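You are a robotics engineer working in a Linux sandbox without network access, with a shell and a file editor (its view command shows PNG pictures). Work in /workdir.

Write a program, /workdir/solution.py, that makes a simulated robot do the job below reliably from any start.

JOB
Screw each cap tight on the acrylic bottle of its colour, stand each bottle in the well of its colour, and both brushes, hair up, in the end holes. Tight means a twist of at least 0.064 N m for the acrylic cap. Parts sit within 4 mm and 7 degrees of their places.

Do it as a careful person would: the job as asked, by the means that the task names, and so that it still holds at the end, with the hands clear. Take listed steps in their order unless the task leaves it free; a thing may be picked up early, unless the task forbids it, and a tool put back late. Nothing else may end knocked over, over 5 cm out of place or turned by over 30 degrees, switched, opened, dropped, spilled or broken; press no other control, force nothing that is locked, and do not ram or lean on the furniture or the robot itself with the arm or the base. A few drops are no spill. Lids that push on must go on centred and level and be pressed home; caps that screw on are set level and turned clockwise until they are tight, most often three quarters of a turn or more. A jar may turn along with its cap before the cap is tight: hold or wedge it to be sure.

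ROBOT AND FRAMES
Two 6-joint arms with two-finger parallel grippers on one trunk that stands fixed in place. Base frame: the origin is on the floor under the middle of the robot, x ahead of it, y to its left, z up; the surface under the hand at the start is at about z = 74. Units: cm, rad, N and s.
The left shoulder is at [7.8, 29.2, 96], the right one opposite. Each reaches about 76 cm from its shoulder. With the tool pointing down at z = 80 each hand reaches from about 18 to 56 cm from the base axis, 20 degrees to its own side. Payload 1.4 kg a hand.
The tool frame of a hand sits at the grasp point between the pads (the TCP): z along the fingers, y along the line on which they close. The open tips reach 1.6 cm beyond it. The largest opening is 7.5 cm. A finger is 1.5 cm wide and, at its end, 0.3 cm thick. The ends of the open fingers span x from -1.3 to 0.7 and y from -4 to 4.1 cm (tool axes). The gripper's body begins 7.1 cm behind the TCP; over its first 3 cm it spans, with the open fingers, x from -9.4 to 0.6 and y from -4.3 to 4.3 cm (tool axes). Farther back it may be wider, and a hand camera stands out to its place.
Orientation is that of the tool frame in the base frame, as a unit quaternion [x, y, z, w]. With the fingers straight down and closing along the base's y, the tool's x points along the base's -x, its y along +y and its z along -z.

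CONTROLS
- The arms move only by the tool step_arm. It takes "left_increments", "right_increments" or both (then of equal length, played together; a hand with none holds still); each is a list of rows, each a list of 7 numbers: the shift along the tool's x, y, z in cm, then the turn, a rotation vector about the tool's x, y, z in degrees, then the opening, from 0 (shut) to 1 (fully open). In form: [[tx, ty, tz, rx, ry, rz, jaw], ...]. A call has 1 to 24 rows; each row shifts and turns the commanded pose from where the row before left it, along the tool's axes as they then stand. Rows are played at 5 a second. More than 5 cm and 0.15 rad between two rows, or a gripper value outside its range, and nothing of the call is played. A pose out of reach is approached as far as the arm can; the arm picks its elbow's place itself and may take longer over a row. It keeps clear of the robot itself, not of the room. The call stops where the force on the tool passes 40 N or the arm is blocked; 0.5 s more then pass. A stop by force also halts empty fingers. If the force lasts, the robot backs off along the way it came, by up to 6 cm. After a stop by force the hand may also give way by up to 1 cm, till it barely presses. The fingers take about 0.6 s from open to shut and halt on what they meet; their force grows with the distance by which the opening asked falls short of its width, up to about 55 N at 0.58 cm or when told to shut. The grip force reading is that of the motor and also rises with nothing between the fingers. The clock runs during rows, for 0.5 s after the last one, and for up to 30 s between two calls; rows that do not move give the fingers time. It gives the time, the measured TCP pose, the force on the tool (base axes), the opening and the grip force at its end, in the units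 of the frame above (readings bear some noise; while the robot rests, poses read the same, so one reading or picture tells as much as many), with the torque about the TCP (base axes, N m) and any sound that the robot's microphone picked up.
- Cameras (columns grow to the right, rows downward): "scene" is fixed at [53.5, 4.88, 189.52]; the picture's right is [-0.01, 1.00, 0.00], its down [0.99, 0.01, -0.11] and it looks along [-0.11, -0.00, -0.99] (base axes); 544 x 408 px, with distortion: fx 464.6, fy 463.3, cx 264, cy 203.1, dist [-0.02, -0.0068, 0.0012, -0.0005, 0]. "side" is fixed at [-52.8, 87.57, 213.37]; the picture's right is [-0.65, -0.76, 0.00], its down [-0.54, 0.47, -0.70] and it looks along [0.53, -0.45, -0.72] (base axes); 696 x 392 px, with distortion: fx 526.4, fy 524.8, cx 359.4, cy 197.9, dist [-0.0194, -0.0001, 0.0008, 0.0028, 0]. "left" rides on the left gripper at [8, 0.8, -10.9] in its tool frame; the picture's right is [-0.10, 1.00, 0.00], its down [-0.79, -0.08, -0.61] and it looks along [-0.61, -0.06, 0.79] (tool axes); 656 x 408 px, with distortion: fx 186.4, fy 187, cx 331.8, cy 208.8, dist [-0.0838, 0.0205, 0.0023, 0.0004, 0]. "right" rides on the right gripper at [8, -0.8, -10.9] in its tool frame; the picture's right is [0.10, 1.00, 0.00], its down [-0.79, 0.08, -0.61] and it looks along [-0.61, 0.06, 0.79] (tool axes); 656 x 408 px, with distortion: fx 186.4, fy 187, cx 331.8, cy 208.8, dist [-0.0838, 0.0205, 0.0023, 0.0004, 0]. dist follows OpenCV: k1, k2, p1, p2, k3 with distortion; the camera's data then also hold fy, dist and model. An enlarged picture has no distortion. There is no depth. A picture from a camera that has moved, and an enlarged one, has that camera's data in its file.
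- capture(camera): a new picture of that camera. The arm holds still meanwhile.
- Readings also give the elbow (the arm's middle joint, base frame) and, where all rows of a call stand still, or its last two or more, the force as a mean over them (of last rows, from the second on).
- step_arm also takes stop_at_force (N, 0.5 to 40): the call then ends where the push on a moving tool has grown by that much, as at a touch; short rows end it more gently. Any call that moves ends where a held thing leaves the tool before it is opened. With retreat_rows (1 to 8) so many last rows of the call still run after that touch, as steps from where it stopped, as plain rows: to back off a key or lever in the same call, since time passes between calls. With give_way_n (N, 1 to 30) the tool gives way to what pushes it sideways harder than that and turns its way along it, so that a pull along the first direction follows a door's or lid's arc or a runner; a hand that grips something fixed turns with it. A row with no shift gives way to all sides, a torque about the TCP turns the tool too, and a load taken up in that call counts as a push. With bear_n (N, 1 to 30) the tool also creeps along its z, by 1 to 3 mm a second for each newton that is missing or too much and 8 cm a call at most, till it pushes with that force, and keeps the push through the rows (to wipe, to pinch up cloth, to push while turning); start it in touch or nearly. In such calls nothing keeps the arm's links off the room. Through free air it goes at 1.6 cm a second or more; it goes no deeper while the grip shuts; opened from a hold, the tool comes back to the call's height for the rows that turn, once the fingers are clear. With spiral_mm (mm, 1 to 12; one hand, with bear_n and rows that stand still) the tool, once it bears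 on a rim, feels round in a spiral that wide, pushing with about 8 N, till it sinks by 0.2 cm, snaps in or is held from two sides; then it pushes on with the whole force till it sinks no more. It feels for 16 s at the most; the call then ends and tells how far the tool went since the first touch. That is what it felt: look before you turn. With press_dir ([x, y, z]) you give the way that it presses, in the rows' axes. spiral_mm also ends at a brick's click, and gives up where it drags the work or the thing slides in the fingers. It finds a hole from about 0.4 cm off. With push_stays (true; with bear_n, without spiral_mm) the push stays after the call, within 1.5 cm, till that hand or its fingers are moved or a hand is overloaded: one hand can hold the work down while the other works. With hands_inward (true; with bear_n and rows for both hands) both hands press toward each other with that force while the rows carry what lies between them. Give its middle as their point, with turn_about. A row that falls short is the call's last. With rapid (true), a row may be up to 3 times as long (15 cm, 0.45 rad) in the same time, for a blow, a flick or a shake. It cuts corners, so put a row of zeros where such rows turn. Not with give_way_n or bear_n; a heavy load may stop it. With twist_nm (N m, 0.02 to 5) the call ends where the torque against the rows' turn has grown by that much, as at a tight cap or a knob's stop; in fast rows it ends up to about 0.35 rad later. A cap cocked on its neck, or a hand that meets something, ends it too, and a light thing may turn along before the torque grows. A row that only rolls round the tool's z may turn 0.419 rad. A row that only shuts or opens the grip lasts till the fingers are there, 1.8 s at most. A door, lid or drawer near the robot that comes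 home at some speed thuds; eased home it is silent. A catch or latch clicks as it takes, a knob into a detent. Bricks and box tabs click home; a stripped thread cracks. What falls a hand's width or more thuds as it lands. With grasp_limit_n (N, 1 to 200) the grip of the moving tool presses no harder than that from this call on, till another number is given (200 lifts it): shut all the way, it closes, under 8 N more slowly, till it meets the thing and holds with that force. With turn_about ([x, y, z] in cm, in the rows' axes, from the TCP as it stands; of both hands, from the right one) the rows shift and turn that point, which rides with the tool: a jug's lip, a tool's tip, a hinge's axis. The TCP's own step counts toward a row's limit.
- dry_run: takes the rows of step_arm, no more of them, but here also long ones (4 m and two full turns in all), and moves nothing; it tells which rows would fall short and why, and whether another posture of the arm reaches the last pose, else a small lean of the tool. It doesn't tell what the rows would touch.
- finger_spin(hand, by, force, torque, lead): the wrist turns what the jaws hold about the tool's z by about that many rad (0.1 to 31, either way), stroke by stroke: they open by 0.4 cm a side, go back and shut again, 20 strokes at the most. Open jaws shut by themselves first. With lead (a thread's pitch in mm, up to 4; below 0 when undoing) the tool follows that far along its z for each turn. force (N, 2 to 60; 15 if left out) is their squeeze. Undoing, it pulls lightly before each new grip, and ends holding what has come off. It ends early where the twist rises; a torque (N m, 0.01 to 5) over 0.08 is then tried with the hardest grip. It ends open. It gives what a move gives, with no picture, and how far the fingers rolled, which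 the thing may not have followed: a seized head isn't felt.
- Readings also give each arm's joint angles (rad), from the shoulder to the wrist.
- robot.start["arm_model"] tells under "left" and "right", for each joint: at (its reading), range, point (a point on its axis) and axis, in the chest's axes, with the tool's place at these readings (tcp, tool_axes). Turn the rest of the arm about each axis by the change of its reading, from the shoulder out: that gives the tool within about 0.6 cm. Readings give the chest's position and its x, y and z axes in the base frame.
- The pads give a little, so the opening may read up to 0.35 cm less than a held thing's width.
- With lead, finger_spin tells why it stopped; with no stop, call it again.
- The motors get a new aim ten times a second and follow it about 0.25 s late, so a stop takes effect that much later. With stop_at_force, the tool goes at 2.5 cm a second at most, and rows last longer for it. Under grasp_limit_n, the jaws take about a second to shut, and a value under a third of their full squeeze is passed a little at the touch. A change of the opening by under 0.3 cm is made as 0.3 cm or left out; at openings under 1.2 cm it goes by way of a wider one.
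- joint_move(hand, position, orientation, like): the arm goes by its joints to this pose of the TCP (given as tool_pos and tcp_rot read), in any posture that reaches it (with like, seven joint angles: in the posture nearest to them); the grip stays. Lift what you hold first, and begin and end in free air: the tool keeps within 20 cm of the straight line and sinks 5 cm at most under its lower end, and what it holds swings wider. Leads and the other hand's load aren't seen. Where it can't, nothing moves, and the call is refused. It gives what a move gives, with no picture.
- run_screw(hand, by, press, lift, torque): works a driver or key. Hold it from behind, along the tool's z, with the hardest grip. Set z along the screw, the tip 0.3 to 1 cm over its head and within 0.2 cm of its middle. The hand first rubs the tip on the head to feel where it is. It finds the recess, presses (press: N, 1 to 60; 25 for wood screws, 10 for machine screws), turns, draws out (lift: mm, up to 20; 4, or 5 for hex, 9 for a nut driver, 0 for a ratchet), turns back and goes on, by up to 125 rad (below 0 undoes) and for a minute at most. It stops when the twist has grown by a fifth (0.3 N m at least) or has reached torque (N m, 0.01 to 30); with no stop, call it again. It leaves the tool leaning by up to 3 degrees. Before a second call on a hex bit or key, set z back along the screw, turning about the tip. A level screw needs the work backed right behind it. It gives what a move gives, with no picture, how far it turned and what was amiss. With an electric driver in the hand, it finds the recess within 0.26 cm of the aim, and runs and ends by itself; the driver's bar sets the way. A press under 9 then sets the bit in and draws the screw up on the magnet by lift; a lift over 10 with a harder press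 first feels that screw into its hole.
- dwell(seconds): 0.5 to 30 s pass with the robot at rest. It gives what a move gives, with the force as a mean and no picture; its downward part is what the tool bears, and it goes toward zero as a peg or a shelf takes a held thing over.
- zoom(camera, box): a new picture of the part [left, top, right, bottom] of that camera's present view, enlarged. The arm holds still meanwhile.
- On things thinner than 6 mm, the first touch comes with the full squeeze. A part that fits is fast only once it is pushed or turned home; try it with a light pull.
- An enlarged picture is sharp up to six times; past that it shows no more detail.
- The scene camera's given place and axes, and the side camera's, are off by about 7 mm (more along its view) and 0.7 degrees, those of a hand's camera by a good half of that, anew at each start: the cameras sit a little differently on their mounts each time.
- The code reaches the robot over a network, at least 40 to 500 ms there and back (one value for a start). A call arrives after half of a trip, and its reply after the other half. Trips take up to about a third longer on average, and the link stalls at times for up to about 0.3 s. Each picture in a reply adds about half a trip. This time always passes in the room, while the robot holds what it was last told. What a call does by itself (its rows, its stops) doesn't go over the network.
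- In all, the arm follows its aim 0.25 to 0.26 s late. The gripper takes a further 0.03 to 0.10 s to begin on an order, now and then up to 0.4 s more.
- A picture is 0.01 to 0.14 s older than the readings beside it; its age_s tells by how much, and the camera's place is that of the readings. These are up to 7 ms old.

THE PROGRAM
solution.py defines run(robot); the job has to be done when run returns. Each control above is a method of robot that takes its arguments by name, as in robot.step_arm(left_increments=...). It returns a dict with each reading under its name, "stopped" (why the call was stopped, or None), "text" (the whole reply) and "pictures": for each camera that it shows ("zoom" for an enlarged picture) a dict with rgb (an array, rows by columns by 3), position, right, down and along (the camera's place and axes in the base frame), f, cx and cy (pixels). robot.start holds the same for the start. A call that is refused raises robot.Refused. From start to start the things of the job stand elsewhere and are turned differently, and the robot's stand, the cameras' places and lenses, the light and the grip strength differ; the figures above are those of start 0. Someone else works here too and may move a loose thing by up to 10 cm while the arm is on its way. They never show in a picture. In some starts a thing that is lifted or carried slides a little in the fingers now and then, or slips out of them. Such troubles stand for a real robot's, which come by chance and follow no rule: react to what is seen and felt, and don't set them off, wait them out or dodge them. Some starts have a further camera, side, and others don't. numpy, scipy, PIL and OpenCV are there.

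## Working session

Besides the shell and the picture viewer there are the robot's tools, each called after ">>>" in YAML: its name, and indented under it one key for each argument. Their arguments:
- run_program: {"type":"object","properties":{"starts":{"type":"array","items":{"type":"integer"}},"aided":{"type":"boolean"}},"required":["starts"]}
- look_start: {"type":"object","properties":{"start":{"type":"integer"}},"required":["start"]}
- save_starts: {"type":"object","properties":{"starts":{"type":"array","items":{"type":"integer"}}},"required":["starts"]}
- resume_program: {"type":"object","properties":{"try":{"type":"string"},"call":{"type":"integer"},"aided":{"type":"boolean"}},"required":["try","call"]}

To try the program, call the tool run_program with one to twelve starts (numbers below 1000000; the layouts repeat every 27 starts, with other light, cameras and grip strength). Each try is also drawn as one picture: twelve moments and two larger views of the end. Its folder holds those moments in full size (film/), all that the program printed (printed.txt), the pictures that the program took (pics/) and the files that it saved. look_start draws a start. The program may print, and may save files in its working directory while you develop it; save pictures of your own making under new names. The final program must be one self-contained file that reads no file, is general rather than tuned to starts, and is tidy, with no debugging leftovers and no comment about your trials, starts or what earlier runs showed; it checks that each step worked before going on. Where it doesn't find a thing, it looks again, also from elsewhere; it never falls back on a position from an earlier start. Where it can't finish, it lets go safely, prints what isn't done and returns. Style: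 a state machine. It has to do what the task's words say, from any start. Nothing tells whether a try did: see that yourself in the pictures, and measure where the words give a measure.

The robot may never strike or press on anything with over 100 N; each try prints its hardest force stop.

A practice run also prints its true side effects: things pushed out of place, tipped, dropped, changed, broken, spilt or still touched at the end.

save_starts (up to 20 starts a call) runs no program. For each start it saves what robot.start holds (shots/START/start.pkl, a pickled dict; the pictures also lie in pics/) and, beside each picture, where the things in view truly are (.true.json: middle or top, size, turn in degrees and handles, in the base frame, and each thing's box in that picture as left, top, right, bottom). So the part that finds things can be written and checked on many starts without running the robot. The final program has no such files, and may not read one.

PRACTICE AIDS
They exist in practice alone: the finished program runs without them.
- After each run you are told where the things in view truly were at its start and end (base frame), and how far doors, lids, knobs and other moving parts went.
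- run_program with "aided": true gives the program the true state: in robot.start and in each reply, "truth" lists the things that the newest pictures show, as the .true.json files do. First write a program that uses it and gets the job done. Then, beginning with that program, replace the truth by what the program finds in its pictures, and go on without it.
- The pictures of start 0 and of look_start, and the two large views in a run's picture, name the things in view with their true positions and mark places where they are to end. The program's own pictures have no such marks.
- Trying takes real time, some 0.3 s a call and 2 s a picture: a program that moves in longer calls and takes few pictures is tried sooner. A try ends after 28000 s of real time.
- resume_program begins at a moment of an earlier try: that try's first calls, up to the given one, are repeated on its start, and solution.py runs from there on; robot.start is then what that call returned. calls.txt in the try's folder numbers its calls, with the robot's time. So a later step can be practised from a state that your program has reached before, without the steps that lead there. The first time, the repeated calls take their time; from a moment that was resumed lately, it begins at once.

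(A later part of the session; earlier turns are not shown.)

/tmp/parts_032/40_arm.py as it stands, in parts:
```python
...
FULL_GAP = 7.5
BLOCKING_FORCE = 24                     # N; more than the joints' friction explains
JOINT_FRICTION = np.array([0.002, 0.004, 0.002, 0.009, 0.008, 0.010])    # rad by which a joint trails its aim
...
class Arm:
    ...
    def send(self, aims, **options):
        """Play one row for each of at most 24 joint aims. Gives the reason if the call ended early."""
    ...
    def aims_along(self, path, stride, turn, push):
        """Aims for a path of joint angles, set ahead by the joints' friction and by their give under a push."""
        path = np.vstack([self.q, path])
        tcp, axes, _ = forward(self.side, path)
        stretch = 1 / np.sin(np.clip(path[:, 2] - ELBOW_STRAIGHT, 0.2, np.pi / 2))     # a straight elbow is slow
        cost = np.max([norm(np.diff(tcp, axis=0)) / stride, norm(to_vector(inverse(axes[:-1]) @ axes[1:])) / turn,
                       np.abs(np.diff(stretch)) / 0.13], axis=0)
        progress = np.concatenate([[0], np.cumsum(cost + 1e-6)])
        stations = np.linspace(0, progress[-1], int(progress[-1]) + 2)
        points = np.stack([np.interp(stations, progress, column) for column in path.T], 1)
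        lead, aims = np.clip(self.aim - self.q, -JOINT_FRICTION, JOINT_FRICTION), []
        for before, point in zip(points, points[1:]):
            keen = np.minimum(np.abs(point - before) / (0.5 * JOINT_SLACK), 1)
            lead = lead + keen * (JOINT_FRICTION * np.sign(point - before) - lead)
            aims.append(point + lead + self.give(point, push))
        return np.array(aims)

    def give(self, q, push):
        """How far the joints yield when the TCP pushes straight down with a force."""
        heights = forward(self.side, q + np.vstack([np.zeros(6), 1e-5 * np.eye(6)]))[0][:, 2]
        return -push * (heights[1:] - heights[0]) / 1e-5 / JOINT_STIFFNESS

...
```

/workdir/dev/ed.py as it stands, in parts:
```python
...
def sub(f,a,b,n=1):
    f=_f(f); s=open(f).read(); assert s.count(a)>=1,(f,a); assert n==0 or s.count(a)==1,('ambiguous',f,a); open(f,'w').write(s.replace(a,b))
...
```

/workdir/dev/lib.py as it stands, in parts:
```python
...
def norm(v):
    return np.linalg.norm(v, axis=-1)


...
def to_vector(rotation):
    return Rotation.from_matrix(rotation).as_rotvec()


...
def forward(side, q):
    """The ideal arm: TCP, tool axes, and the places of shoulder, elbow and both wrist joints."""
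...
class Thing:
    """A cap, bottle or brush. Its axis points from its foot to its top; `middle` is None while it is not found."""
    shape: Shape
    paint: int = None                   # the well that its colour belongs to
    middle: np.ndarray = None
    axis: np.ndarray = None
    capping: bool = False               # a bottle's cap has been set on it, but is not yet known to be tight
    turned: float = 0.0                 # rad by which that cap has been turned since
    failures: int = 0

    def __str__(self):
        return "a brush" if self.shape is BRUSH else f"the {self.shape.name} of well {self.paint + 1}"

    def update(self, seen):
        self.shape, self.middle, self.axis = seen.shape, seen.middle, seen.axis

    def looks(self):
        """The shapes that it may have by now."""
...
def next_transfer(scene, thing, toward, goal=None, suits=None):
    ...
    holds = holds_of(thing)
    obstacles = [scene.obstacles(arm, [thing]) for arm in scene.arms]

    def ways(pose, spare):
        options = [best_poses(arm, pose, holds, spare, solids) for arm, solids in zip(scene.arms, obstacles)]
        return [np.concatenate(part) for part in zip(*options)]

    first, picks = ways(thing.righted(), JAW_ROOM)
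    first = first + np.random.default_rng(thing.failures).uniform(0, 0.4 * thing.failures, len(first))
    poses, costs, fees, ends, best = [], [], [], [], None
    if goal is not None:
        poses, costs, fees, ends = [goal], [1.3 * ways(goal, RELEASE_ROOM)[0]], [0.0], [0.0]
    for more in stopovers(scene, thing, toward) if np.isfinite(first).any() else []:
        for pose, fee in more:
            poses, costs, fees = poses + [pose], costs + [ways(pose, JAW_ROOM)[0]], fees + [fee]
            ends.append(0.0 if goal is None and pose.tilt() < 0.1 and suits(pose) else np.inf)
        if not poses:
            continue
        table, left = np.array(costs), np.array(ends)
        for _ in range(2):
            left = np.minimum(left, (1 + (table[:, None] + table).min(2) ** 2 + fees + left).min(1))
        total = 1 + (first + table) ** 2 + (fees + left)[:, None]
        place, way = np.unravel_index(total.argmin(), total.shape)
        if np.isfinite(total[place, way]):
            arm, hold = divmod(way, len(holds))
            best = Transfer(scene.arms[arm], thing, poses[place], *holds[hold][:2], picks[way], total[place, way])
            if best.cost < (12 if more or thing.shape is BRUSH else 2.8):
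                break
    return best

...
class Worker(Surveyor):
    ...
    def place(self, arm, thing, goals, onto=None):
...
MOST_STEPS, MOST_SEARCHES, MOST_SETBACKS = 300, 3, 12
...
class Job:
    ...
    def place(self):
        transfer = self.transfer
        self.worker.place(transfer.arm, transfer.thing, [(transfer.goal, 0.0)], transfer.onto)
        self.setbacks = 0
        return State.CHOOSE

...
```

```bash
cd /workdir; cat parts/90_hands* parts/95_job*
```

```text
# ------------------------------------------------------------------ skills

BODY_FORCE, HARDEST_GRIP = 25, 200      # N
SEATING_PUSH = 6
TAPS = (0.15, -0.15, 0)                 # cm beside the measured middle of a neck at which a cap is tried
RIM_BIASES = (0.1, 0.35, -0.2, 0.6)     # cm toward the camera at which a well or a hole is tried
TURNING_PUSH, HARDEST_PUSH = 27, 33     # N; the push wedges a bottle on the board, so that it doesn't turn along
TWIST, LAST_TWIST = 0.068, 0.09         # N m at which a stroke ends: at first, and once the cap is felt to be tight
PITCH = 0.3                             # cm that a cap sinks in one turn
THREAD = 2 * np.pi * (CAP_SET - CAP_TIGHT) / PITCH
SLACKS = np.array([0.001, 0.3])         # cm by which a hand's own view, and the other hand's, may be off
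LOAD_SPREADS = [(0.06, 0.1, 0.1, 0.008, 0.015),       # of a load that has stayed as it was,
                (0.1, 0.4, 0.4, 0.008, 0.015),        # of one that has slid,
                (0.1, 0.5, 0.6, 0.02, 0.2)]           # and of one that has turned, too
TCP = np.zeros(3)


class Worker(Surveyor):
    """Takes things, sets them down and turns caps, checking each step by camera and by feel."""

    def come_over(self, arm, q, place):
        """Take a hand high above joint angles, and check that the things round a place are still there."""
        way = rise(arm, q, CEILING)
        if way is None:
            raise Trouble(f"the {arm.name} arm can't come down there")
        self.move(arm, way[-1])
        view = arm.camera.look(np.vstack([cube(place, 11), cube(arm.pose()[0], 3)]))
        for thing in self.scene.things():
            if thing.middle is not None and norm(thing.middle - place) < 24:
                sighting = refit(self.scene, thing, [view], self.rng, arm.load_solids(0.6))
                if sighting and sighting.is_absent():
                    self.scene.lose(thing)
                    raise Trouble(f"{thing} is no longer where it was")
        return view

    def inspect(self, arm, thing, view=None, shapes=None, watched=False):
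        """Measure a resting thing from close by; where that shows too little, with the other hand's help."""
        views, faint = [view or arm.camera.look(thing.corners(1))], None
        solids, guess = self.scene.solids([thing]) + arm.load_solids(), self.scene.settled(thing)
        for shift, helped in ((0.25, watched), (0.8, watched), (0.25, True)):
            if helped and len(views) == 1:
                views.append(self.watch(arm, thing.corners(1)))
            sighting = max((fit_thing(guess.shaped(shape), views, solids, resting_spread(guess, shift), self.rng,
                                      slack=SLACKS[:len(views)]) for shape in shapes or thing.looks()),
                           key=Sighting.merit)
            if sighting.fits():
                return thing.update(sighting.thing)
            if not faint and shift < 0.5 and sighting.bears_out():
                faint = sighting
        if faint:
            thing.update(faint.thing)
        elif not sighting.is_screened():
            self.scene.lose(thing)
            raise Trouble(f"{thing} is not to be seen where it should be")

    def inspect_load(self, arm, view):
        """Measure how a thing lies in the fingers; gives how far its ends have slid, or None if it isn't made out."""
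        before, pose, load = arm.load, arm.pose(), arm.carried()
        for views in ([view, self.watch(arm, load.corners(1))], [view]):
            best, *looser = (fit_thing(load, views, self.scene.solids(), spread, self.rng, pose[1][:, 1],
                                       SLACKS[:len(views)]) for spread in LOAD_SPREADS)
            for sighting in looser:
                if sighting.fit.share() > best.fit.share() + 0.07 and sighting.fit.count() > best.fit.count():
                    best = sighting
            if best.fits():
                arm.load = best.thing.seen_from(*pose)
                return norm(arm.load.at([0, before.shape.length]) - before.at([0, before.shape.length])).max()
        return None

    def approach(self, arm, tcp, axes, thing, width):
        """Bring the open jaws to just short of a grasp."""
        q = arm.joints(tcp - BACK_OFF * axes[:, 2], axes)
        self.come_over(arm, q, thing.middle)
        arm.grip(width + JAW_ROOM)
        self.move(arm, q, 2.0)

    def close_on(self, arm, tcp, axes, thing, width):
        if arm.settle(arm.glide(tcp, axes, 0.8), 0.09, TCP) > 0.45:
            arm.glide(tcp - BACK_OFF * axes[:, 2], axes)
            raise Trouble(f"the fingers don't get round {thing}")
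        arm.grip(0, BODY_FORCE if width == BODY_GRIP[2] else HARDEST_GRIP)
        if abs(arm.gap + 0.1 - width) > 0.4:
            raise Trouble(f"the fingers have missed {thing}")

    def pick(self, transfer):
        arm, thing = transfer.arm, transfer.thing
        tcp, axes = arm.pose(transfer.pick)
        self.approach(arm, tcp, axes, thing, transfer.width)
        for _ in range(3):
            self.inspect(arm, thing)
            planned, (tcp, axes) = tcp, pose_to_hold(thing.righted(), transfer.held, axes)
            q, solids = arm.joints(tcp, axes), self.scene.obstacles(arm, [thing])
            if min(clearance(arm, q, gap, solids) for gap in (arm.gap, transfer.width)) < -0.15:
                raise Trouble(f"there is no room for the fingers at {thing}")
            if norm(tcp - planned) < 0.35:
                break
            arm.glide(tcp - BACK_OFF * axes[:, 2], axes)
        self.close_on(arm, tcp, axes, thing, transfer.width)
        held = thing.seen_from(*arm.pose())
        arm.load = replace(held, middle=held.middle * [1, 0, 1], axis=unit(held.axis * [1, 0, 1]))
        thing.middle = None

    def hover(self, goal):
        """The height above a goal at which a load leaves a clear view of it."""
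        return max(self.scene.depth_of(goal) + 1.6, 4.2)

    def bring(self, arm, goals):
        """Carry the load to a little above the handiest of some goals; gives that goal."""
        for _ in range(4):
            goal, q = handiest(self.scene, arm, goals)
            tcp, axes = arm.pose(q)
            above = arm.joints(tcp + self.hover(goal) * UP, axes)
            if (self.inspect_load(arm, self.come_over(arm, above, goal.middle)) or 0) < 0.5:
                self.move(arm, above, 2.0)
                return goal
        raise Trouble(f"{arm.load} keeps sliding in the fingers")

    def sight_home(self, arm, foot, view):
        """Where a well or a hole lies as against the load, in the hand's own view or else in the other hand's."""
        scene, load = self.scene, arm.carried()
        stand = fit_stand(scene.stand, view, scene.clutter() + load.solids(), 0.25, self.rng)
        if stand:
            return stand.at(scene.stand.local(foot))
        view = self.watch(arm, np.vstack([load.corners(1), cube(foot, 8)]))
        if locate_camera(scene, view, (0.004, 0.2), self.rng):
            sighting = fit_thing(load, [view], scene.solids(), (0.2, 0.2, 0.2, 0.005, 0.005), self.rng)
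            if sighting.fits():
                return foot - (sighting.thing.at(0) - load.at(0))
        raise Trouble("the stand is not to be seen where it should be")

    def line_up(self, arm, goal, onto=None):
        """Measure the load and its goal in one picture, with one just over the other; gives the tool's goal."""
        scene = self.scene
        for _ in range(4):
            target = onto.corners(0.5) if onto else cube(goal.at(scene.depth_of(goal)), 5 * scene.is_home(goal))
            view, seen = arm.camera.look(np.vstack([arm.carried().corners(0.8), target])), goal
            if self.inspect_load(arm, view) is None and (onto or scene.is_home(goal)):
                raise Trouble(f"{arm.load} is not to be seen in the fingers")
            if onto:
                self.inspect(arm, onto, view, [BOTTLE])
                seen = goal.put(onto.at(CAP_SET))
            elif scene.is_home(goal):
                seen = goal.put(self.sight_home(arm, goal.at(0), view))
            tcp, axes = pose_to_hold(seen, arm.load, arm.pose()[1])
            if norm((arm.carried().at(0) - seen.at(0))[:2]) < 0.4:
                return tcp, axes
            arm.settle(arm.glide(tcp + self.hover(goal) * UP, axes), 0.15, arm.load.at(0))
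        raise Trouble(f"{arm.load} can't be lined up with its place")

    def poise(self, arm, tcp, axes, depth):
        """Bring the load to rest just over the rim of its place."""
        if arm.settle(arm.glide(tcp + (depth + 0.35) * UP, axes, 0.6), 0.07 if depth else 0.2, arm.load.at(0)) > 0.8:
            raise Trouble(f"something is in the way of {arm.load}")

    def sink(self, arm, tcp, axes, depth):
        """Go down step by step, with a push where the load sticks; gives the height that is left."""
        for height in np.linspace(depth + 0.35, -0.12, int(depth / 0.8) + 2)[1:]:
            arm.glide(tcp + height * UP, axes, 0.4)
            if arm.pose()[0][2] - tcp[2] > height + 0.35:
                arm.glide(tcp + height * UP, axes, 0.4, SEATING_PUSH)
                miss = arm.pose()[0] - tcp - height * UP
                if miss[2] > (0.35 if norm(miss[:2]) < 0.6 else -0.05):     # a load that tips on a rim drags the hand
                    break
        return arm.pose()[0][2] - tcp[2]

    def lower(self, arm, goal):
        """Take the load down to its goal; if it stays on a rim, lift it and try a little to one side."""
        depth = self.scene.depth_of(goal)
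        for bias in RIM_BIASES:
            tcp, axes = self.line_up(arm, goal)
            tcp = tcp + bias * (depth > 0) * unit(axes @ TOWARD_CAMERA * [1, 1, 0])
            self.poise(arm, tcp, axes, depth)
            if self.sink(arm, tcp, axes, depth) < max(depth - 3, 0.5):
                return
            arm.glide(tcp + self.hover(goal) * UP, axes)
        raise Trouble(f"{arm.load} doesn't go into its place")

    def hanging(self, arm, bottle):
        """A bottle as it hangs from the cap in the hand, in tool axes; None if it has not come up with the cap."""
        cap, pose = arm.carried(), arm.pose()
        points = np.vstack([thing.corners(0.5) for thing in (bottle, cap)])
        views, solids = [arm.camera.look(points), self.watch(arm, points)], self.scene.solids([bottle]) + cap.solids()
        hung, firm = bottle.put(cap.at(-CAP_SET), cap.axis), (0.1, 0.1, 0.08, 0.015, 0.015)
        standing, straight, askew = (fit_thing(guess, views, solids, spread, self.rng, pose[1][:, 1], SLACKS / 2)
                                     for guess, spread in ((bottle, firm), (hung, firm),
                                                           (hung, (0.1, 0.6, 0.15, 0.02, 0.13))))
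        best = askew if askew.fit.share() > straight.fit.share() + 0.1 else straight
        return best.thing.seen_from(*pose) if best.fit.share() > 0.6 and best.merit() > standing.merit() else None

    def seat(self, arm, goal, bottle):
        """Tap the cap in the hand onto a bottle's neck, until a light pull shows that the thread has taken it."""
        depth = self.scene.depth_of(goal)
        for attempt in range(5):
            tcp, axes = self.line_up(arm, goal, bottle)
            bottle.capping, bottle.turned = True, 0.0
            sideways = unit(axes[:, attempt % 2] * [1, 1, 0])
            for shift in TAPS:
                spot = tcp + shift * (1 + attempt // 2) * sideways
                self.poise(arm, spot, axes, depth)
                arm.glide(spot + 0.15 * UP, axes, 0.4)
                arm.glide(spot - 0.05 * attempt * UP, axes, 0.4, SEATING_PUSH)
            for lift in (1.5 * UP + 0.8 * axes[:, 1], self.hover(goal) * UP):
                arm.glide(tcp + 1.1 * UP, axes, 0.6)
                arm.glide(tcp + lift, axes, 0.6)
                held = self.hanging(arm, bottle)
                if held:
                    tcp, axes = pose_to_hold(bottle, held, axes)
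                    arm.glide(tcp + 0.8 * UP, axes, 0.6)
                    arm.glide(tcp - 0.1 * UP, axes, 0.4)
                    return bottle.update(bottle.shaped(LOOSE))
        bottle.capping = False
        raise Trouble(f"{arm.load} doesn't take on its bottle")

    def let_go(self, arm):
        """Open the fingers a little and draw them back."""
        tcp, axes = arm.pose()
        arm.load = None
        arm.grip(arm.gap + RELEASE_ROOM)
        arm.glide(tcp - BACK_OFF * axes[:, 2], axes)

    def place(self, arm, thing, goals, onto=None):
        goal = self.bring(arm, goals)
        if onto:
            self.seat(arm, goal, onto)
        else:
            self.lower(arm, goal)
            thing.update(goal.righted())
        self.let_go(arm)
        self.inspect(arm, onto or thing, shapes=onto and SCREWING)

    def back_out(self, arm):
        """Draw a hand away from the robot's bar if it has been halted there."""
        tcp, axes = arm.pose()
        if arm.fell_short and clearance(arm, arm.q, arm.gap, barred(arm), arm.load) < 1.5:
            arm.glide(tcp + [1.5, 0, 0], axes)

    def put_down_here(self, arm):
        """Lower the load until it touches whatever lies under it, and let go."""
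        tcp, axes = arm.pose()
        path = arm.joints(tcp - np.arange(0, 50, 0.2)[:, None] * UP, axes)
        path = path[np.cumprod(joint_room(path) > -0.01) > 0]
        free = np.cumprod(clearance(arm, path, arm.gap, self.scene.obstacles(arm), arm.load) > 0.3).sum()
        with suppress(Trouble):
            arm.follow(np.vstack([arm.q, path[:free]]), 0.8)
            arm.send(arm.aims_along(np.vstack([arm.q, path[free:free + 6]]), 0.15, 0.05, 0)[:24], stop_at_force=8)
        self.let_go(arm)

    def stroke(self, arm, tcp, arc, push, twist):
        """Press the gripped cap down and turn it along an arc; gives the angle and whether the twist ended it."""
        sinking = np.outer(np.arange(len(arc)) * TURNING_STEP * PITCH / (2 * np.pi), UP)
        path = arm.joints(tcp - sinking, arc)
        arm.follow(path[:1], push=push)
        stopped = arm.send(arm.aims_along(path, 2.0, 0.125, push), twist_nm=twist)
        if stopped and "torque" not in stopped:
            raise Trouble(f"the {arm.name} arm was stopped: {stopped}")
        angle = norm(to_vector(arm.pose()[1] @ arc[0].T))
        if not stopped:
            arm.follow(path[-1:])
        arm.grip(CAP_GRIP[2] + JAW_ROOM)
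        if stopped:
            arm.anchor()
        arm.follow(arm.joints(tcp, arc[min(int(angle / TURNING_STEP), len(arc) - 1)::-1]))
        return angle, bool(stopped)

    def tighten(self, bottle, arm, arc):
        """Turn a cap stroke by stroke to the end of its thread, until the twist has ended the strokes repeatedly."""
        height, depth, width, _ = CAP_GRIP
        self.approach(arm, bottle.at(bottle.shape.rim + height + depth), arc[0], bottle, width)
        stops = 0
        while stops < (2 if bottle.turned > THREAD - 0.7 else 3) and bottle.turned < THREAD + 2.6:
            self.inspect(arm, bottle, shapes=SCREWING)
            tcp, left = bottle.at(bottle.shape.rim + height + depth), THREAD - bottle.turned
            self.close_on(arm, tcp, arc[0], bottle, width)
            steps = 3 if stops else max(int(left / TURNING_STEP) + 2, 3)
            push = HARDEST_PUSH if stops or left <= 0 else TURNING_PUSH
            angle, stopped = self.stroke(arm, tcp, arc[:steps + 1], push, LAST_TWIST if stops else TWIST)
            bottle.turned += angle
            stops = stops + stopped if stopped or left < 0.7 else 0
        arm.glide(arm.pose()[0] + BACK_OFF * UP, arc[0])
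        self.inspect(arm, bottle, shapes=SCREWING, watched=True)
        if not stops or bottle.shape not in SCREWING[-2:]:
            bottle.turned = THREAD * (CAP_SET - bottle.shape.rim) / (CAP_SET - CAP_TIGHT)
            raise Trouble(f"the cap on {bottle} has not come tight")
        bottle.update(bottle.shaped(CAPPED))
        bottle.capping = False
# ----------------------------------------------------------- state machine

MOST_STEPS, MOST_SEARCHES, MOST_SETBACKS = 300, 3, 12


class State(Enum):
    START, SURVEY, CHOOSE, PICK, PLACE, TIGHTEN, RECOVER, VERIFY, FINISH, DONE = range(10)


class Job:
    """Each state is a method of the same name that gives the next state."""

    def __init__(self, robot):
        self.worker = Worker(robot)
        self.scene, self.state = self.worker.scene, State.START
        self.early_views = []               # pictures from before the first survey
        self.subject = None                 # the thing that is being worked on
        self.transfer, self.origin, self.turning = None, None, None
        self.searches = 0                   # surveys since anything was last moved
        self.setbacks = 0                   # troubles since a step last went well
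        self.unloadings = 0                 # tries to get rid of what was last picked up

    def run(self):
        steps = 0
        while self.state is not State.DONE:
            steps += 1
            if steps > MOST_STEPS or self.setbacks > MOST_SETBACKS:
                self.state = State.FINISH
            try:
                self.state = getattr(self, self.state.name.lower())()
            except Exception as trouble:        # whatever went wrong, the hands have to be freed
                print(f"{self.state.name}: {trouble}")
                self.setbacks += 1
                if self.subject:
                    self.subject.failures += 1
                self.state, self.subject = State.DONE if self.state is State.FINISH else State.RECOVER, None
        for line in self.undone() or ["All caps are tight, and all bottles and brushes stand in their places."]:
            print(line)

    def start(self):
        worker = self.worker
        for arm in worker.arms:
            arm.anchor()
        worker.park_both()
        self.scene.stand = self.scene.board = None
        worker.find_stand()
        self.early_views = [view for arm in worker.arms[::-1] for view in worker.calibrate(arm)]
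        self.scene.hues = self.scene.stand.hues(self.early_views)
        return State.SURVEY

    def survey(self):
        self.searches += 1
        views, self.early_views = self.early_views, []
        self.worker.survey(views)
        self.scene.lay_rests()
        return State.SURVEY if self.scene.missing() and self.searches < MOST_SEARCHES else State.CHOOSE

    def choose(self):
        """Caps come first, then the wells, then the brushes; what can't be done now is passed over."""
        scene, usable, self.subject = self.scene, self.scene.usable(), None
        bottles = [bottle for bottle in scene.bottles if bottle in usable]
        loose = [bottle for bottle in bottles if bottle.capping and bottle.shape is not BOTTLE]
        for bottle in loose:
            self.turning = next(iter(turners(scene, bottle, [bottle])), None)
            if self.turning:
                self.subject = bottle
                return State.TIGHTEN
        pairs = [(bottle, scene.caps[bottle.paint]) for bottle in bottles
                 if bottle in loose or scene.caps[bottle.paint] in usable]
        homeless = [thing for thing in usable if not thing.capping and not scene.is_home(thing)]
        for plan, cases in ((toward_capping, pairs),
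                            (toward_home, [[thing] for thing in homeless if thing.shape is CAPPED]),
                            (toward_home, [[thing] for thing in homeless if thing.shape is BRUSH])):
            transfers = chain((plan(scene, *case) for case in cases), (make_room(scene, plan, case) for case in cases))
            self.transfer = next(filter(None, transfers), None)
            if self.transfer:
                self.subject, self.origin = self.transfer.thing, replace(self.transfer.thing)
                return State.PICK
        return State.VERIFY

    def pick(self):
        self.searches = self.unloadings = 0
        self.worker.pick(self.transfer)
        return State.PLACE

    def place(self):
        transfer = self.transfer
        self.worker.place(transfer.arm, transfer.thing, [(transfer.goal, 0.0)], transfer.onto)
        self.setbacks = 0
        return State.CHOOSE

    def tighten(self):
        self.searches = 0
        self.worker.tighten(self.subject, *self.turning)
        self.setbacks = 0
        return State.CHOOSE

    def recover(self):
        self.unloadings += 1
        self.free_hands(self.unloadings < 4)
        return State.START if self.scene.hues is None else State.SURVEY

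    def free_hands(self, with_care):
        """Set down what a hand still holds, and take the open fingers away from whatever they are at."""
        worker, origin = self.worker, self.origin
        for arm in [arm for arm in worker.arms if not arm.parked]:
            arm.anchor()
            worker.back_out(arm)
            if arm.load is not None and arm.gap > 0.5 and with_care:
                places = [*chain(*stopovers(self.scene, origin, origin.middle)), (origin.righted(), 1.0)]
                worker.place(arm, self.transfer.thing, places)
            elif arm.load is not None and arm.gap > 0.5:
                worker.put_down_here(arm)
            elif arm.opening == 0:
                worker.let_go(arm)

    def verify(self):
        views, stand = [], self.scene.stand
        for y in (-10, 10, 0):
            views += filter(None, [self.worker.look_at(cube(stand.at([0, y, 7]), 10), (27, 34), views)])
        review(self.scene, views, self.worker.rng)
        return State.SURVEY if self.undone() and self.searches < MOST_SEARCHES else State.FINISH

    def finish(self):
        self.free_hands(False)
        self.worker.park_both()
        return State.DONE

    def undone(self):
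        scene = self.scene
        lines = [f"Not done: the cap on {bottle} is not tight." for bottle in scene.bottles
                 if bottle.shape is not CAPPED or bottle.capping]
        return lines + [f"Not done: {thing} is not in its place." for thing in scene.bottles + scene.brushes
                        if not scene.is_home(thing)]


def run(robot):
    Job(robot).run()
```

```bash
cd /workdir; cat parts/20_pictures* parts/60_scene*; cat dev/t_loop.py dev/t_flip.py dev/t_resurvey.py
```

```text
# ---------------------------------------------------------------- pictures

BROWN = np.array([0.2, -0.3])           # the chroma of the board
WHITE = np.array([-0.1, 0.2])           # the tint of white paper on it


class View:
    """A picture together with the best known pose of its camera."""

    def __init__(self, picture, place=None, axes=None):
        self.rgb = picture["rgb"]
        self.size = np.array(self.rgb.shape[1::-1])
        self.focal = np.array([picture["f"], picture.get("fy", picture["f"])])
        self.centre = np.array([picture["cx"], picture["cy"]])
        self.dist = picture.get("dist")
        self.stated_place = np.array(picture["position"], float)
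        self.stated_axes = Rotation.from_matrix(
            np.stack([picture["right"], picture["down"], picture["along"]], 1)).as_matrix()
        self.place = self.stated_place if place is None else place
        self.axes = self.stated_axes if axes is None else axes
        self.hidden = None              # a mask of what the robot covers
        self.covariance = None          # of the camera's turn and shift, once landmarks have fixed them

    def project(self, points):
        local = (points - self.place) @ self.axes
        xy = local[..., :2] / np.maximum(local[..., 2:], 0.1)
        if self.dist is not None:
            k1, k2, p1, p2 = self.dist[:4]
            x, y = xy[..., 0], xy[..., 1]
            rr = np.minimum(x * x + y * y, 9.0)
            radial = 1 + k1 * rr + k2 * rr * rr
            xy = np.stack([x * radial + 2 * p1 * x * y + p2 * (rr + 2 * x * x),
                           y * radial + 2 * p2 * x * y + p1 * (rr + 2 * y * y)], -1)
        return self.centre + self.focal * xy

    def depth_of(self, points):
        return (points - self.place) @ self.axes[:, 2]

    def shows(self, pixels, border=2):
        inside = np.all((pixels >= border) & (pixels <= self.size - 1 - border), -1)
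        return inside if self.hidden is None else inside & (sample(self.hidden, pixels) < 0.5)

    def hide(self, centres, radii):
        """Mask what some balls cover."""
        if self.hidden is None:
            self.hidden = np.zeros(self.rgb.shape[:2], np.uint8)
        for centre, radius, depth in zip(centres, np.broadcast_to(radii, len(centres)), self.depth_of(centres)):
            if depth > 2 * radius:
                size = radius * self.scale_at(centre) * norm(centre - self.place) / depth
                cv2.circle(self.hidden, self.project(centre).astype(int).tolist(), int(size) + 1, 1, -1)

    def scale_at(self, point):
        """Pixels to the centimetre at a point."""
        return self.focal[0] / max(self.depth_of(point), 1.0)

    def smooth(self, blur):
        return cv2.GaussianBlur(np.sqrt(self.rgb.astype(np.float32) + 4), (0, 0), blur)

    @cached_property
    def softened(self):
        return packed(self.smooth(1.1))

    @cached_property
    def edge_field(self):
        """The doubled angle of the edges' normals, as vectors that are short where there is no edge."""
        image = self.smooth(2.0)
        gx, gy = cv2.Sobel(image, -1, 1, 0) / 8, cv2.Sobel(image, -1, 0, 1) / 8
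        xx, xy, yy = dot(gx, gx), dot(gx, gy), dot(gy, gy)
        return packed(cv2.GaussianBlur(np.stack([xx - yy, 2 * xy], 2) / (xx + yy + 0.004)[..., None], (0, 0), 1.5))

    @cached_property
    def tint(self):
        """Colour, regardless of brightness, as a vector from the brown of board and table."""
        red, green, blue = np.moveaxis(np.log(cv2.GaussianBlur(self.rgb.astype(np.float32), (0, 0), 1) + 8), 2, 0)
        chroma = np.stack([red - green, blue - (red + green) / 2], 2)
        brown = np.vstack([BROWN, chroma[norm(chroma - BROWN) < 0.3]])
        return packed(chroma - np.median(brown, axis=0))


def packed(image):
    """An image in thousandths, which halves its size."""
    return np.round(1000 * image).astype(np.int16)


def sample(image, pixels):
    """Interpolated values of an image at an array of pixel positions."""
    flat = np.clip(np.asarray(pixels, np.float32).reshape(-1, 2), -1e4, 1e4)
    padded = np.concatenate([flat, np.zeros((-len(flat) % 256, 2), np.float32)]).reshape(-1, 256, 2)
    values = cv2.remap(image, padded, None, cv2.INTER_LINEAR, borderMode=cv2.BORDER_REPLICATE)
    values = values * np.float32(0.001 if image.dtype == np.int16 else 1)
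    return values.reshape((-1,) + image.shape[2:])[:len(flat)].reshape(np.shape(pixels)[:-1] + image.shape[2:])


def project_edges(view, points, tangents):
    """Pixels of edge points and the normals of the edges there."""
    pixels = view.project(points)
    along = unit(view.project(points + 0.01 * tangents) - pixels)
    return pixels, np.stack([-along[..., 1], along[..., 0]], -1)


def nearest_edges(image, pixels, normals, reach):
    """For each pixel, the offset along its normal to a clear nearby edge, and whether there is one."""
    steps = np.arange(-reach - 1.5, reach + 1.51, 0.5)
    profile = sample(image, pixels[:, None] + steps[:, None] * normals[:, None])
    slope = norm(profile[:, 2:] - profile[:, :-2])
    before, middle, after, steps = slope[:, :-2], slope[:, 1:-1], slope[:, 2:], steps[2:-2]
    peaks = (middle >= before) & (middle >= after)
    merit = np.minimum(middle, 0.6) * peaks * np.exp(-0.5 * (steps / (0.6 * reach)) ** 2)
    best = np.arange(len(pixels)), merit.argmax(1)
    curve = np.minimum(before[best] - 2 * middle[best] + after[best], -1e-6)
    return steps[best[1]] + 0.25 * (before[best] - after[best]) / curve, merit[best] > 0.07


def outline_merit(views, outline, trials):
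    """For each set of parameters, how well an outline runs along the edges in the views, from -1 to 1."""
    total, count = 0, 10
    for view in views:
        points, tangents, usable = outline(trials, view)
        pixels, n = project_edges(view, points, tangents)
        f, usable = sample(view.edge_field, pixels), usable & view.shows(pixels)
        agreement = f[..., 0] * (n[..., 0] ** 2 - n[..., 1] ** 2) + 2 * f[..., 1] * n[..., 0] * n[..., 1]
        total, count = total + (agreement * usable).sum(-1), count + usable.sum(-1)
    return total / np.maximum(count, 0.8 * np.median(count))


def search_outline(views, outline, guess, spread, rng, count=3000):
    """Coarse random search for the parameters at which an outline lies along edges in the views."""
    trials = guess + spread * rng.normal(size=(count, len(guess)))
    trials[0], keep = guess, max(count // 250, 4)
    for shrink in (0.25, 0.16, 0.1, 0.07, 0.045, 0.0):
        merits = np.concatenate([outline_merit(views, outline, part)
                                 for part in np.array_split(trials, len(trials) // 400 + 1)])
        best = trials[np.argsort(-merits)[:keep]]
        trials = np.vstack([best, np.repeat(best, 30, 0) + shrink * spread * rng.normal(size=(30 * keep, len(guess)))])
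    return best[0]


@dataclass
class Fit:
    values: np.ndarray
    covariance: np.ndarray
    shown: np.ndarray       # for each view, how many points of the outline it shows
    matched: np.ndarray     # and how many of them lie on edges

    def count(self):
        return self.matched.sum()

    def share(self):
        return self.matched.sum() / max(self.shown.sum(), 1)


def fit_outline(views, outline, guess, spread, reaches=(8, 5, 3, 3), prior=None, slack=None):
    """Refine the parameters of an outline on the edges in views, each of which may be off by a slack in pixels."""
    size, shifts = len(guess), np.zeros(2 * len(views))
    values, prior = np.append(guess, shifts), np.append(guess if prior is None else prior, shifts)
    spread = np.append(spread, shifts + 1e-3 if slack is None else np.repeat(slack, 2))
    nudges = np.vstack([np.zeros(len(values)), 1e-3 * np.eye(len(values))])

    def drawn(values, number):
        pixels = views[number].project(outline(values[:size] + nudges[:size + 1, :size], views[number])[0])
        moved = (values + nudges)[:, None, size + 2 * number:size + 2 * number + 2]
        return np.concatenate([pixels, np.repeat(pixels[:1], len(shifts), 0)]) + moved

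    for reach in reaches:
        targets, shown = [], []
        for number, view in enumerate(views):
            points, tangents, usable = outline(values[:size], view)
            pixels, normals = drawn(values, number)[0], project_edges(view, points, tangents)[1]
            usable = usable & view.shows(pixels, 4)
            offsets, found = nearest_edges(view.softened, pixels, normals, reach)
            targets.append((pixels + offsets[:, None] * normals, normals, usable & found))
            shown.append(usable.sum())
        for _ in range(4):
            misses = [dot(drawn(values, number) - edges, normals)[:, used]
                      for number, (edges, normals, used) in enumerate(targets)]
            errors, *nudged = np.concatenate(misses, 1)
            slopes = (nudged - errors).T / 1e-3
            weighted = slopes / (1 + (errors / (0.25 * reach)) ** 2)[:, None]
            information = weighted.T @ slopes + np.diag(1 / spread ** 2)
            values = values - np.linalg.solve(information, weighted.T @ errors + (values - prior) / spread ** 2)
    return Fit(values[:size], np.linalg.inv(information)[:size, :size], np.array(shown),
               np.array([(np.abs(miss[0]) < 1.3).sum() for miss in misses]))


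def straight_edge(start, end, count):
    start, end = np.array(start, float), np.array(end, float)
    parts = 0.07 + 0.86 * (np.arange(count)[:, None] + 0.5) / count
    return start + parts * (end - start), np.tile(unit(end - start), (count, 1))


def level_circle(centre, radius, count):
    a = np.arange(count) * 2 * np.pi / count
    out = np.stack([np.cos(a), np.sin(a), 0 * a], 1)
    return np.array(centre) + radius * out, np.cross(UP, out)

# ------------------------------------------------------------------- scene

BOARD_HALF, BOARD_OFFSET = np.array([16.5, 40.0, 0.3]), -4.6
REST_HEIGHT, REST_BARS = 1.17, [4.1, 12.9]     # the rest on which the brushes lie, and where its bars cross them
BAR = np.array([(3.5, 0, 82.9), (13.05, 44.3, 3.3)])       # middle and half sizes of the bar that carries the arms
BAR_ROOM = np.array([[(3.5, 0, 82.2), (13.1, 44.5, 3.4)], [(3.5, 0, 83.85), (13.7, 44.5, 2.35)]])   # barred to them
BAR_SHADOW = 5.5                        # cm from the bar within which the board's edge is too faint to go by
CEILING = 86.0                          # above all that stands on the board, except for the brushes
MOST_FAILURES = 6                       # after so many, a thing is left alone
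EVERYWHERE = np.array([300.0, 300.0, 50.0])


class Scene:
    """What is known of the workplace."""

    def __init__(self, arms):
        self.arms, self.stand, self.board, self.hues, self.rests = arms, None, None, None, []
        self.caps = [Thing(CAP, paint) for paint in range(5)]
        self.bottles = [Thing(BOTTLE, paint) for paint in range(5)]
        self.brushes = [Thing(BRUSH), Thing(BRUSH)]
        self.lost = []                  # things as they were last known, if they have gone missing since the survey

    def things(self):
        """A cap that is on its bottle counts as part of it."""
        loose = [cap for cap, bottle in zip(self.caps, self.bottles) if bottle.shape is BOTTLE]
        return self.bottles + self.brushes + loose

    def missing(self):
        return [thing for thing in self.things() if thing.middle is None]

    def lose(self, thing):
        self.lost.append(replace(thing))
        thing.middle = None

    def usable(self):
        return [thing for thing in self.things() if thing.middle is not None and thing.failures < MOST_FAILURES]

    @contextmanager
    def hiding(self, things):
        """The scene as it would be without some things."""
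        places = [thing.middle for thing in things]
        for thing in things:
            thing.middle = None
        try:
            yield
        finally:
            for thing, place in zip(things, places):
                thing.middle = place

    def homes(self, thing):
        """Where the foot of a thing may be at the end."""
        return {CAPPED: self.stand.wells()[thing.paint or 0][None], BRUSH: self.stand.holes()}.get(thing.shape, [])

    def is_home(self, thing):
        return thing.middle is not None and thing.tilt() < 0.12 and any(
            norm(thing.at(0) - foot) < 0.9 for foot in self.homes(thing))

    def lay_rests(self):
        """Put in the bars of the rest under the brushes that lie on it."""
        for brush in self.brushes:
            if brush.middle is not None and brush.tilt() > 1.4 and brush.middle[2] > BOARD_Z + REST_HEIGHT \
                    and all(rest.distance(brush.at(REST_BARS)).min() > 1.0 for rest in self.rests):
                axes = about(2, np.arctan2(brush.axis[1], brush.axis[0]))
                self.rests += [Solid(bar * [1, 1, 0] + BOARD_Z * UP, axes, np.array([0.55, 2.4, 1.65]))
                               for bar in brush.at(REST_BARS)]

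    def lay_board(self):
        self.board = Solid(self.stand.at([BOARD_OFFSET, 0, -BOARD_HALF[2]]), self.stand.axes, BOARD_HALF)

    def on_board(self, x, y, z):
        return self.board.centre * [1, 1, 0] + np.stack(grid(x, y, z), 1) @ self.board.axes.T

    def inside_board(self, points):
        """How far points lie inside the board's rim."""
        return (BOARD_HALF - np.abs((points - self.board.centre) @ self.board.axes))[..., :2].min(-1)

    def support(self, points):
        return np.where(self.inside_board(points) > 0, BOARD_Z, TABLE_Z)

    def settled(self, thing):
        """A thing that stands about upright on the board or the table, set exactly so."""
        foot = thing.at(0) * [1, 1, 0] + self.support(thing.at(0)) * UP
        return thing.put(foot) if thing.tilt() < 0.1 and norm(foot - thing.at(0)) < 0.35 else thing

    def bar(self):
        return Solid(BAR[0] + np.mean([arm.shift for arm in self.arms], axis=0), np.eye(3), BAR[1])

    def solids(self, without=()):
        """The table, all that stands on it, and the robot's bar above it."""
        found = [ceiling(TABLE_Z), self.bar()] + self.rests
        if self.stand is not None:
            found += [self.board] + self.stand.solids()
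        return found + self.clutter(without)

    def clutter(self, without=()):
        return [solid for thing in self.things() if thing.middle is not None and thing not in without
                for solid in thing.solids()]

    def room_at(self, point):
        """How far a point is from anything known but the brushes' rest."""
        return min(solid.distance(point) for solid in self.solids() if solid not in self.rests)

    def depth_of(self, goal):
        """How far the foot of a thing at a goal lies below the rim of a well, a hole or a neck."""
        return next(rise for rise in np.arange(0, 20, 0.05) if self.room_at(goal.at(0) + (rise + 0.02) * UP) > 0)

    def landmarks(self, eye):
        """Points on the edges of the stand and the board that an eye can see, and their tangents."""
        corners = self.on_board(*np.outer(BOARD_HALF[:2], [-1, 1]), BOARD_Z)[[0, 1, 3, 2, 0]]
        edges = [self.stand.edges(eye)]
        for start, end in zip(corners, corners[1:]):
            drop = (BOARD_Z - TABLE_Z) * UP * (np.cross(end - start, eye - start)[2] > 0)
            edges.append(straight_edge(start - drop, end - drop, int(norm(end - start))))
        points, tangents = (np.vstack(part) for part in zip(*edges))
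        seen = in_sight(points, eye, self.solids()) & (self.bar().distance(points) > BAR_SHADOW)
        return points[seen], tangents[seen]

    def backdrop(self):
        """The space behind the board, where a leaflet or anything else may stand."""
        if self.board is None:
            return Solid(np.array([100.0, 0, 75]), np.eye(3), np.array([50.0, 150, 30]))
        axes = self.board.axes @ about(1, 0.35)
        foot = self.on_board(BOARD_HALF[0] + 1.8, 0, TABLE_Z)[0]
        return Solid(foot + axes @ [40, 0, 14], axes, np.array([40.0, 150, 15]))

    def obstacles(self, arm, without=()):
        """All that an arm has to keep clear of while the other one is parked."""
        feet = [Solid(arm_root(side) + arm.shift - 12 * UP, np.eye(3), np.array([5.5, 5.5, height]), True)
                for side, height in ((arm.side, 17), (-arm.side, 28))]
        lost = [solid for thing in self.lost for solid in thing.solids()]
        return self.solids(without) + lost + feet + barred(arm) + [self.backdrop()]

    def other_arms(self, arm):
        return [Solid(centre, np.eye(3), np.full(3, radius), True)
                for other in self.arms if other is not arm and not other.parked
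                for centre, radius in zip(*other.balls(other.q, other.gap)) if radius > 0.4]


def ceiling(height):
    return Solid(np.array([0, 0, height - EVERYWHERE[2]]), np.eye(3), EVERYWHERE)


def barred(arm):
    """The space round the bar that the robot keeps an arm out of."""
    return [Solid(middle + arm.shift, np.eye(3), half) for middle, half in BAR_ROOM]


def clearance(arm, q, gap, solids, load=None):
    """For each set of joint angles, how near the arm comes to the solids; 2 stands for anything more."""
    centres, radii = arm.balls(q, gap, load)
    centres = np.ascontiguousarray(np.moveaxis(centres, -2, 0)).reshape(len(radii), -1, 3)
    gaps = np.full(centres.shape[1], 2.0)
    if len(gaps):
        low, high = centres.min(1) - radii[:, None] - 2, centres.max(1) + radii[:, None] + 2
        for solid in solids:
            reach = np.abs(solid.axes) @ solid.half
            near = np.all((low < solid.centre + reach) & (high > solid.centre - reach), -1)
            if near.any():
                gaps = np.minimum(gaps, (solid.distance(centres[near]) - radii[near, None]).min(0))
    return gaps.reshape(np.shape(q)[:-1])


def in_sight(points, eye, solids):
    steps = np.minimum(0.3 * 1.18 ** np.arange(30), 0.9 * norm(eye - points)[..., None])
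    rays = points[..., None, :] + steps[..., None] * unit(eye - points)[..., None, :]
    clear = np.ones(points.shape[:-1], bool)
    for solid in solids:
        clear &= solid.distance(rays).min(-1) > -0.03
    return clear
import sys; sys.path.insert(0,'/workdir/dev')
exec(open('/workdir/dev/t_resurvey.py').read().split('if __name__')[0])
import re
run='033_start201'
call=[int(re.search(r'call (\d+)',l)[1]) for l in open('runs/%s/log.txt'%run) if l.startswith('PICK') and 'bottle of well 4' in l][-1]
for f in range(6):
    job=job_at(run,call); sc=job.scene; b=sc.bottles[3]; b.failures=f; out=[]
    for k in range(6):
        t=toward_home(sc,b); out.append('%.1f%s'%(t.cost,t.goal.at(0)[:2].round(0))); b.update(t.goal)
        if sc.is_home(b): break
    print(f,' '.join(out),'HOME' if sc.is_home(b) else 'LOOP',flush=True)
import sys; sys.path.insert(0,'/workdir/dev')
exec(open('/workdir/dev/t_resurvey.py').read().split('if __name__')[0])
import lib
def case(ckrun,run,seeds):
    cks=sorted(int(f.split('ck_')[1][:-4]) for f in glob.glob('runs/%s/ck_*'%ckrun))
    job=job_at(ckrun,cks[1]); sc=job.scene
    b=next(b for b in sc.bottles if b.middle is not None and b.tilt()>1); truth=replace(b)
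    views=views_of(run,job,7,cks[1]+1)
    out=[]
    for seed in range(seeds):
        b.middle=None; rng=np.random.default_rng(seed)
        s=lib.best_sighting(sc,[BOTTLE],truth.at(rng.uniform(0.5,7.5))*[1,1,0]+np.append(rng.normal(size=2)*0.4,76.4),views,rng,False)
        out.append('none' if s is None else '%s%.2f'%('FLIP' if s.thing.axis@truth.axis<0 else 'off' if norm(s.thing.middle-truth.middle)>0.6 else '',s.fit.share()))
    print(run,truth.axis.round(2),' '.join(out),flush=True)
if __name__=='__main__':
    n=int(sys.argv[1])
    case('033_start203','032_start203',3*n)
    for s in sys.argv[2:]: case('033_start'+s,'033_start'+s,n)
import sys,time; sys.path.insert(0,'/workdir/dev')
from t_rec import *
def job_at(run,call):
    job=unpickle('/workdir/runs/%s/ck_%d.pkl'%(run,call))
    for a in job.scene.arms:
        if "shift" not in a.__dict__:
            near=backward(a.side,np.array([25.0,15*a.side,80]),TOOL_DOWN); a.shift=a.pose(near)[0]-forward(a.side,near)[0]
    job.scene.__dict__.setdefault('lost',[]); return job
def views_of(run,job,a,b):
    w=job.worker; out=[]
    calls=[int(l.split()[0]) for l in open('/workdir/runs/%s/calls.txt'%run) if 'zoom' in l]
    files=sorted(glob.glob('/workdir/runs/%s/pics/*_zoom.png'%run),key=lambda f:int(os.path.basename(f).split('_')[0]))
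    for n,f in zip(calls,files):
        if not a<=n<=b: continue
        v=View(pic(f)); v.n=n
        if norm(v.stated_place-w.overhead.full.stated_place)<1: v.place,v.axes=w.overhead.pose_of(v); locate_camera(job.scene,v,(0.002,0.15),w.rng)
        else:
            arm=max(w.arms,key=lambda a:np.nan_to_num(joint_room(a.camera.joints_of(v)),nan=-9)+0.01*a.side*v.stated_place[1])
            best=None
            for arm in w.arms:
                q=arm.camera.joints_of(v)
                if np.isnan(q).any() or joint_room(q)<0: continue
                u=View(pic(f)); u.n=n; u.place,u.axes=arm.camera.pose_at(q); u.hand=(arm.pose(q),arm.gap); u.hidden=finger_mask(u).astype(np.uint8)
                c=locate_camera(job.scene,u,(0.012,0.35),w.rng)+0.01*arm.side*v.stated_place[1]
                if best is None or c>best[0]: best=(c,u)
            v=best[1]
        out.append(v)
    return out
```

```bash
cd /workdir; cat dev/ed.py; cat > /tmp/e1.py <<'EOF'
import sys; sys.path.insert(0,'/workdir/dev')
from ed import *
sub('70','''    first = first + np.random.default_rng(thing.failures).uniform(0, 0.4 * thing.failures, len(first))
''','''    whims = np.random.default_rng(thing.failures).uniform(0, 0.4 * thing.failures, len(first))      # to try new holds
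''')
sub('70','(table[:, None] + table).min(2)','(table[:, None] + table + whims).min(2)')
sub('70','total = 1 + (first + table) ** 2','total = 1 + (first + table + whims) ** 2')
sub('50','''    failures: int = 0
''','''    moves: int = 0
    failures: int = 0
''')
sub('95','''MOST_STEPS, MOST_SEARCHES, MOST_SETBACKS = 300, 3, 12
''','''MOST_STEPS, MOST_SEARCHES, MOST_SETBACKS = 300, 3, 12
USUAL_MOVES = 6                         # each further move of a thing counts as a failure
''')
sub('95','''        transfer = self.transfer
        self.worker.place(transfer.arm, transfer.thing, [(transfer.goal, 0.0)], transfer.onto)
        self.setbacks = 0
''','''        transfer, thing = self.transfer, self.transfer.thing
        self.worker.place(transfer.arm, thing, [(transfer.goal, 0.0)], transfer.onto)
        thing.moves += 1
        thing.failures += thing.moves > USUAL_MOVES
        self.setbacks = 0
''')
sub('40','''        lead, aims = np.clip(self.aim - self.q, -JOINT_FRICTION, JOINT_FRICTION), []
''','''        lead, aims = np.clip(self.aim - self.q, -JOINT_FRICTION, JOINT_FRICTION), [self.aim]
''')
sub('40','''            aims.append(point + lead + self.give(point, push))
        return np.array(aims)
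''','''            aim = point + lead + self.give(point, push)
            before, after = forward(self.side, np.array([aims[-1], aim]))[1]
            aims.extend(np.linspace(aims[-1], aim, int(norm(to_vector(before.T @ after)) / WIDEST_TURN) + 2)[1:])
        return np.array(aims[1:])
''')
sub('40','''BLOCKING_FORCE = 24 ''','''WIDEST_TURN = 0.14                      # of one row
BLOCKING_FORCE = 24 ''')
sub('90','arm.send(arm.aims_along(path, 2.0, 0.125, push), twist_nm=twist)','arm.send(arm.aims_along(path, 2.0, 0.125, push)[:24], twist_nm=twist)')
EOF
python3 /tmp/e1.py; grep -n "before, after = forward" -B6 -A4 parts/40_arm.py; cat dev/build.sh; cat dev/t_rec.py | head -40
```

```text
import glob
def _f(f):
    if f.startswith('/'): return f
    g=glob.glob('/workdir/parts/%s*.py'%f); return g[0] if g else '/workdir/'+f
def sub(f,a,b,n=1):
    f=_f(f); s=open(f).read(); assert s.count(a)>=1,(f,a); assert n==0 or s.count(a)==1,('ambiguous',f,a); open(f,'w').write(s.replace(a,b))
def between(f,a,b,new):
    f=_f(f); s=open(f).read(); i=s.index(a); j=len(s) if b is None else s.index(b,i); open(f,'w').write(s[:i]+new+s[j:])
210-        points = np.stack([np.interp(stations, progress, column) for column in path.T], 1)
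211-        lead, aims = np.clip(self.aim - self.q, -JOINT_FRICTION, JOINT_FRICTION), [self.aim]
212-        for before, point in zip(points, points[1:]):
213-            keen = np.minimum(np.abs(point - before) / (0.5 * JOINT_SLACK), 1)
214-            lead = lead + keen * (JOINT_FRICTION * np.sign(point - before) - lead)
215-            aim = point + lead + self.give(point, push)
216:            before, after = forward(self.side, np.array([aims[-1], aim]))[1]
217-            aims.extend(np.linspace(aims[-1], aim, int(norm(to_vector(before.T @ after)) / WIDEST_TURN) + 2)[1:])
218-        return np.array(aims[1:])
219-
220-    def give(self, q, push):
#!/bin/bash
# build.sh [extra files]: parts + extras -> solution.py ; parts -> dev/lib.py
cd /workdir
python3 - "$@" <<'P'
import sys,glob
src='\n\n\n'.join(open(f).read().strip('\n') for f in sorted(glob.glob('parts/*.py')))+'\n'
open('dev/lib.py','w').write(src)
open('solution.py','w').write(src+''.join('\n\n'+open(f).read() for f in sys.argv[1:]))
P
python3 -m py_compile solution.py
import sys; sys.path.insert(0,'/workdir/dev')
from ld import *
def finger_mask(view):
    (tcp,axes),gap=view.hand
    mask=np.zeros(view.rgb.shape[:2],np.uint8)
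    finger=np.array([(x,gap/2+y,z+0.05) for z,back,thick in FINGER for x in (back-0.1,FINGER_FRONT+0.1) for y in (-0.05,thick+0.15)])
    palm=np.stack(grid([-9.6,0.8],[-6,6],[-5.6,-8]),1)
    for part in (finger,finger*[1,-1,1],palm):
        cv2.fillConvexPoly(mask,cv2.convexHull(np.clip(view.project(tcp+part@axes.T),-2e4,2e4).astype(np.int32)),1)
    return mask.astype(np.float32)
_IDX={}
def picfile(run,v):
    if run not in _IDX: _IDX[run]=[(f[:-5]+'.png',json.load(open(f))) for f in sorted(glob.glob('/workdir/runs/%s/pics/*_zoom.json'%run))]
    return min(_IDX[run],key=lambda e:norm(e[1]['position']-v.stated_place)+10*norm(e[1]['along']-v.stated_axes[:,2])+abs(e[1]['f']-v.focal[0])+abs(e[1]['cx']-v.centre[0])+abs(e[1]['cy']-v.centre[1]))[0]
def hydrate(run,v):
    v.rgb=cv2.imread(picfile(run,v))[:,:,::-1].copy(); v.hidden=finger_mask(v) if hasattr(v,'hand') else None
    return v
def records(run): return unpickle('/workdir/runs/%s/rec.pkl'%run)
def show(v,th,solids=(),size=420,dots=True):
    p,t,u=th.shape.outline(th.middle,th.axis,v.place); u=u&in_sight(p,v.place,[th]); p=p+label_shifts(th,v); px,n=project_edges(v,p,t)
    u=u&v.shows(px,4)&in_sight(p,v.place,solids); off,found=nearest_edges(v.softened,px,n,2.5)
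    allp=v.project(p); c=(allp.min(0)+allp.max(0))/2; r=np.ptp(allp,axis=0).max()*.58
    M=np.array([[size/2/r,0,size/2-c[0]*size/2/r],[0,size/2/r,size/2-c[1]*size/2/r]])
    out=cv2.warpAffine(np.clip(v.rgb[:,:,::-1]*1.3,0,255).astype(np.uint8),M,(size,size),flags=cv2.INTER_CUBIC)
    if dots:
      for x,ok in zip(px[u],(found&(np.abs(off)<1.3))[u]): cv2.circle(out,tuple((M@np.append(x,1)).round().astype(int).clip(-999,999)),1 if ok else 2,(0,255,0) if ok else (0,0,255),-1)
    return out
if __name__=='__main__':
    run=sys.argv[1]; R=records(run); ims=[];labs=[]
    for c in map(int,sys.argv[2:]):
        rs=[r for r in R if r['views'][0].call==c and np.min(r['slack'])<.01]
        for name in sorted({r['thing'].shape.name for r in rs}):
            r=max([r for r in rs if r['thing'].shape.name==name],key=lambda r:r['share']); v=hydrate(run,r['views'][0])
            ims.append(show(v,r['out'],r['solids'])); labs.append('%d %.2f %.0fpx/cm'%(c,r['share'],v.scale_at(r['out'].middle)))
    tile(ims,4,'view/a.png',labs)
```

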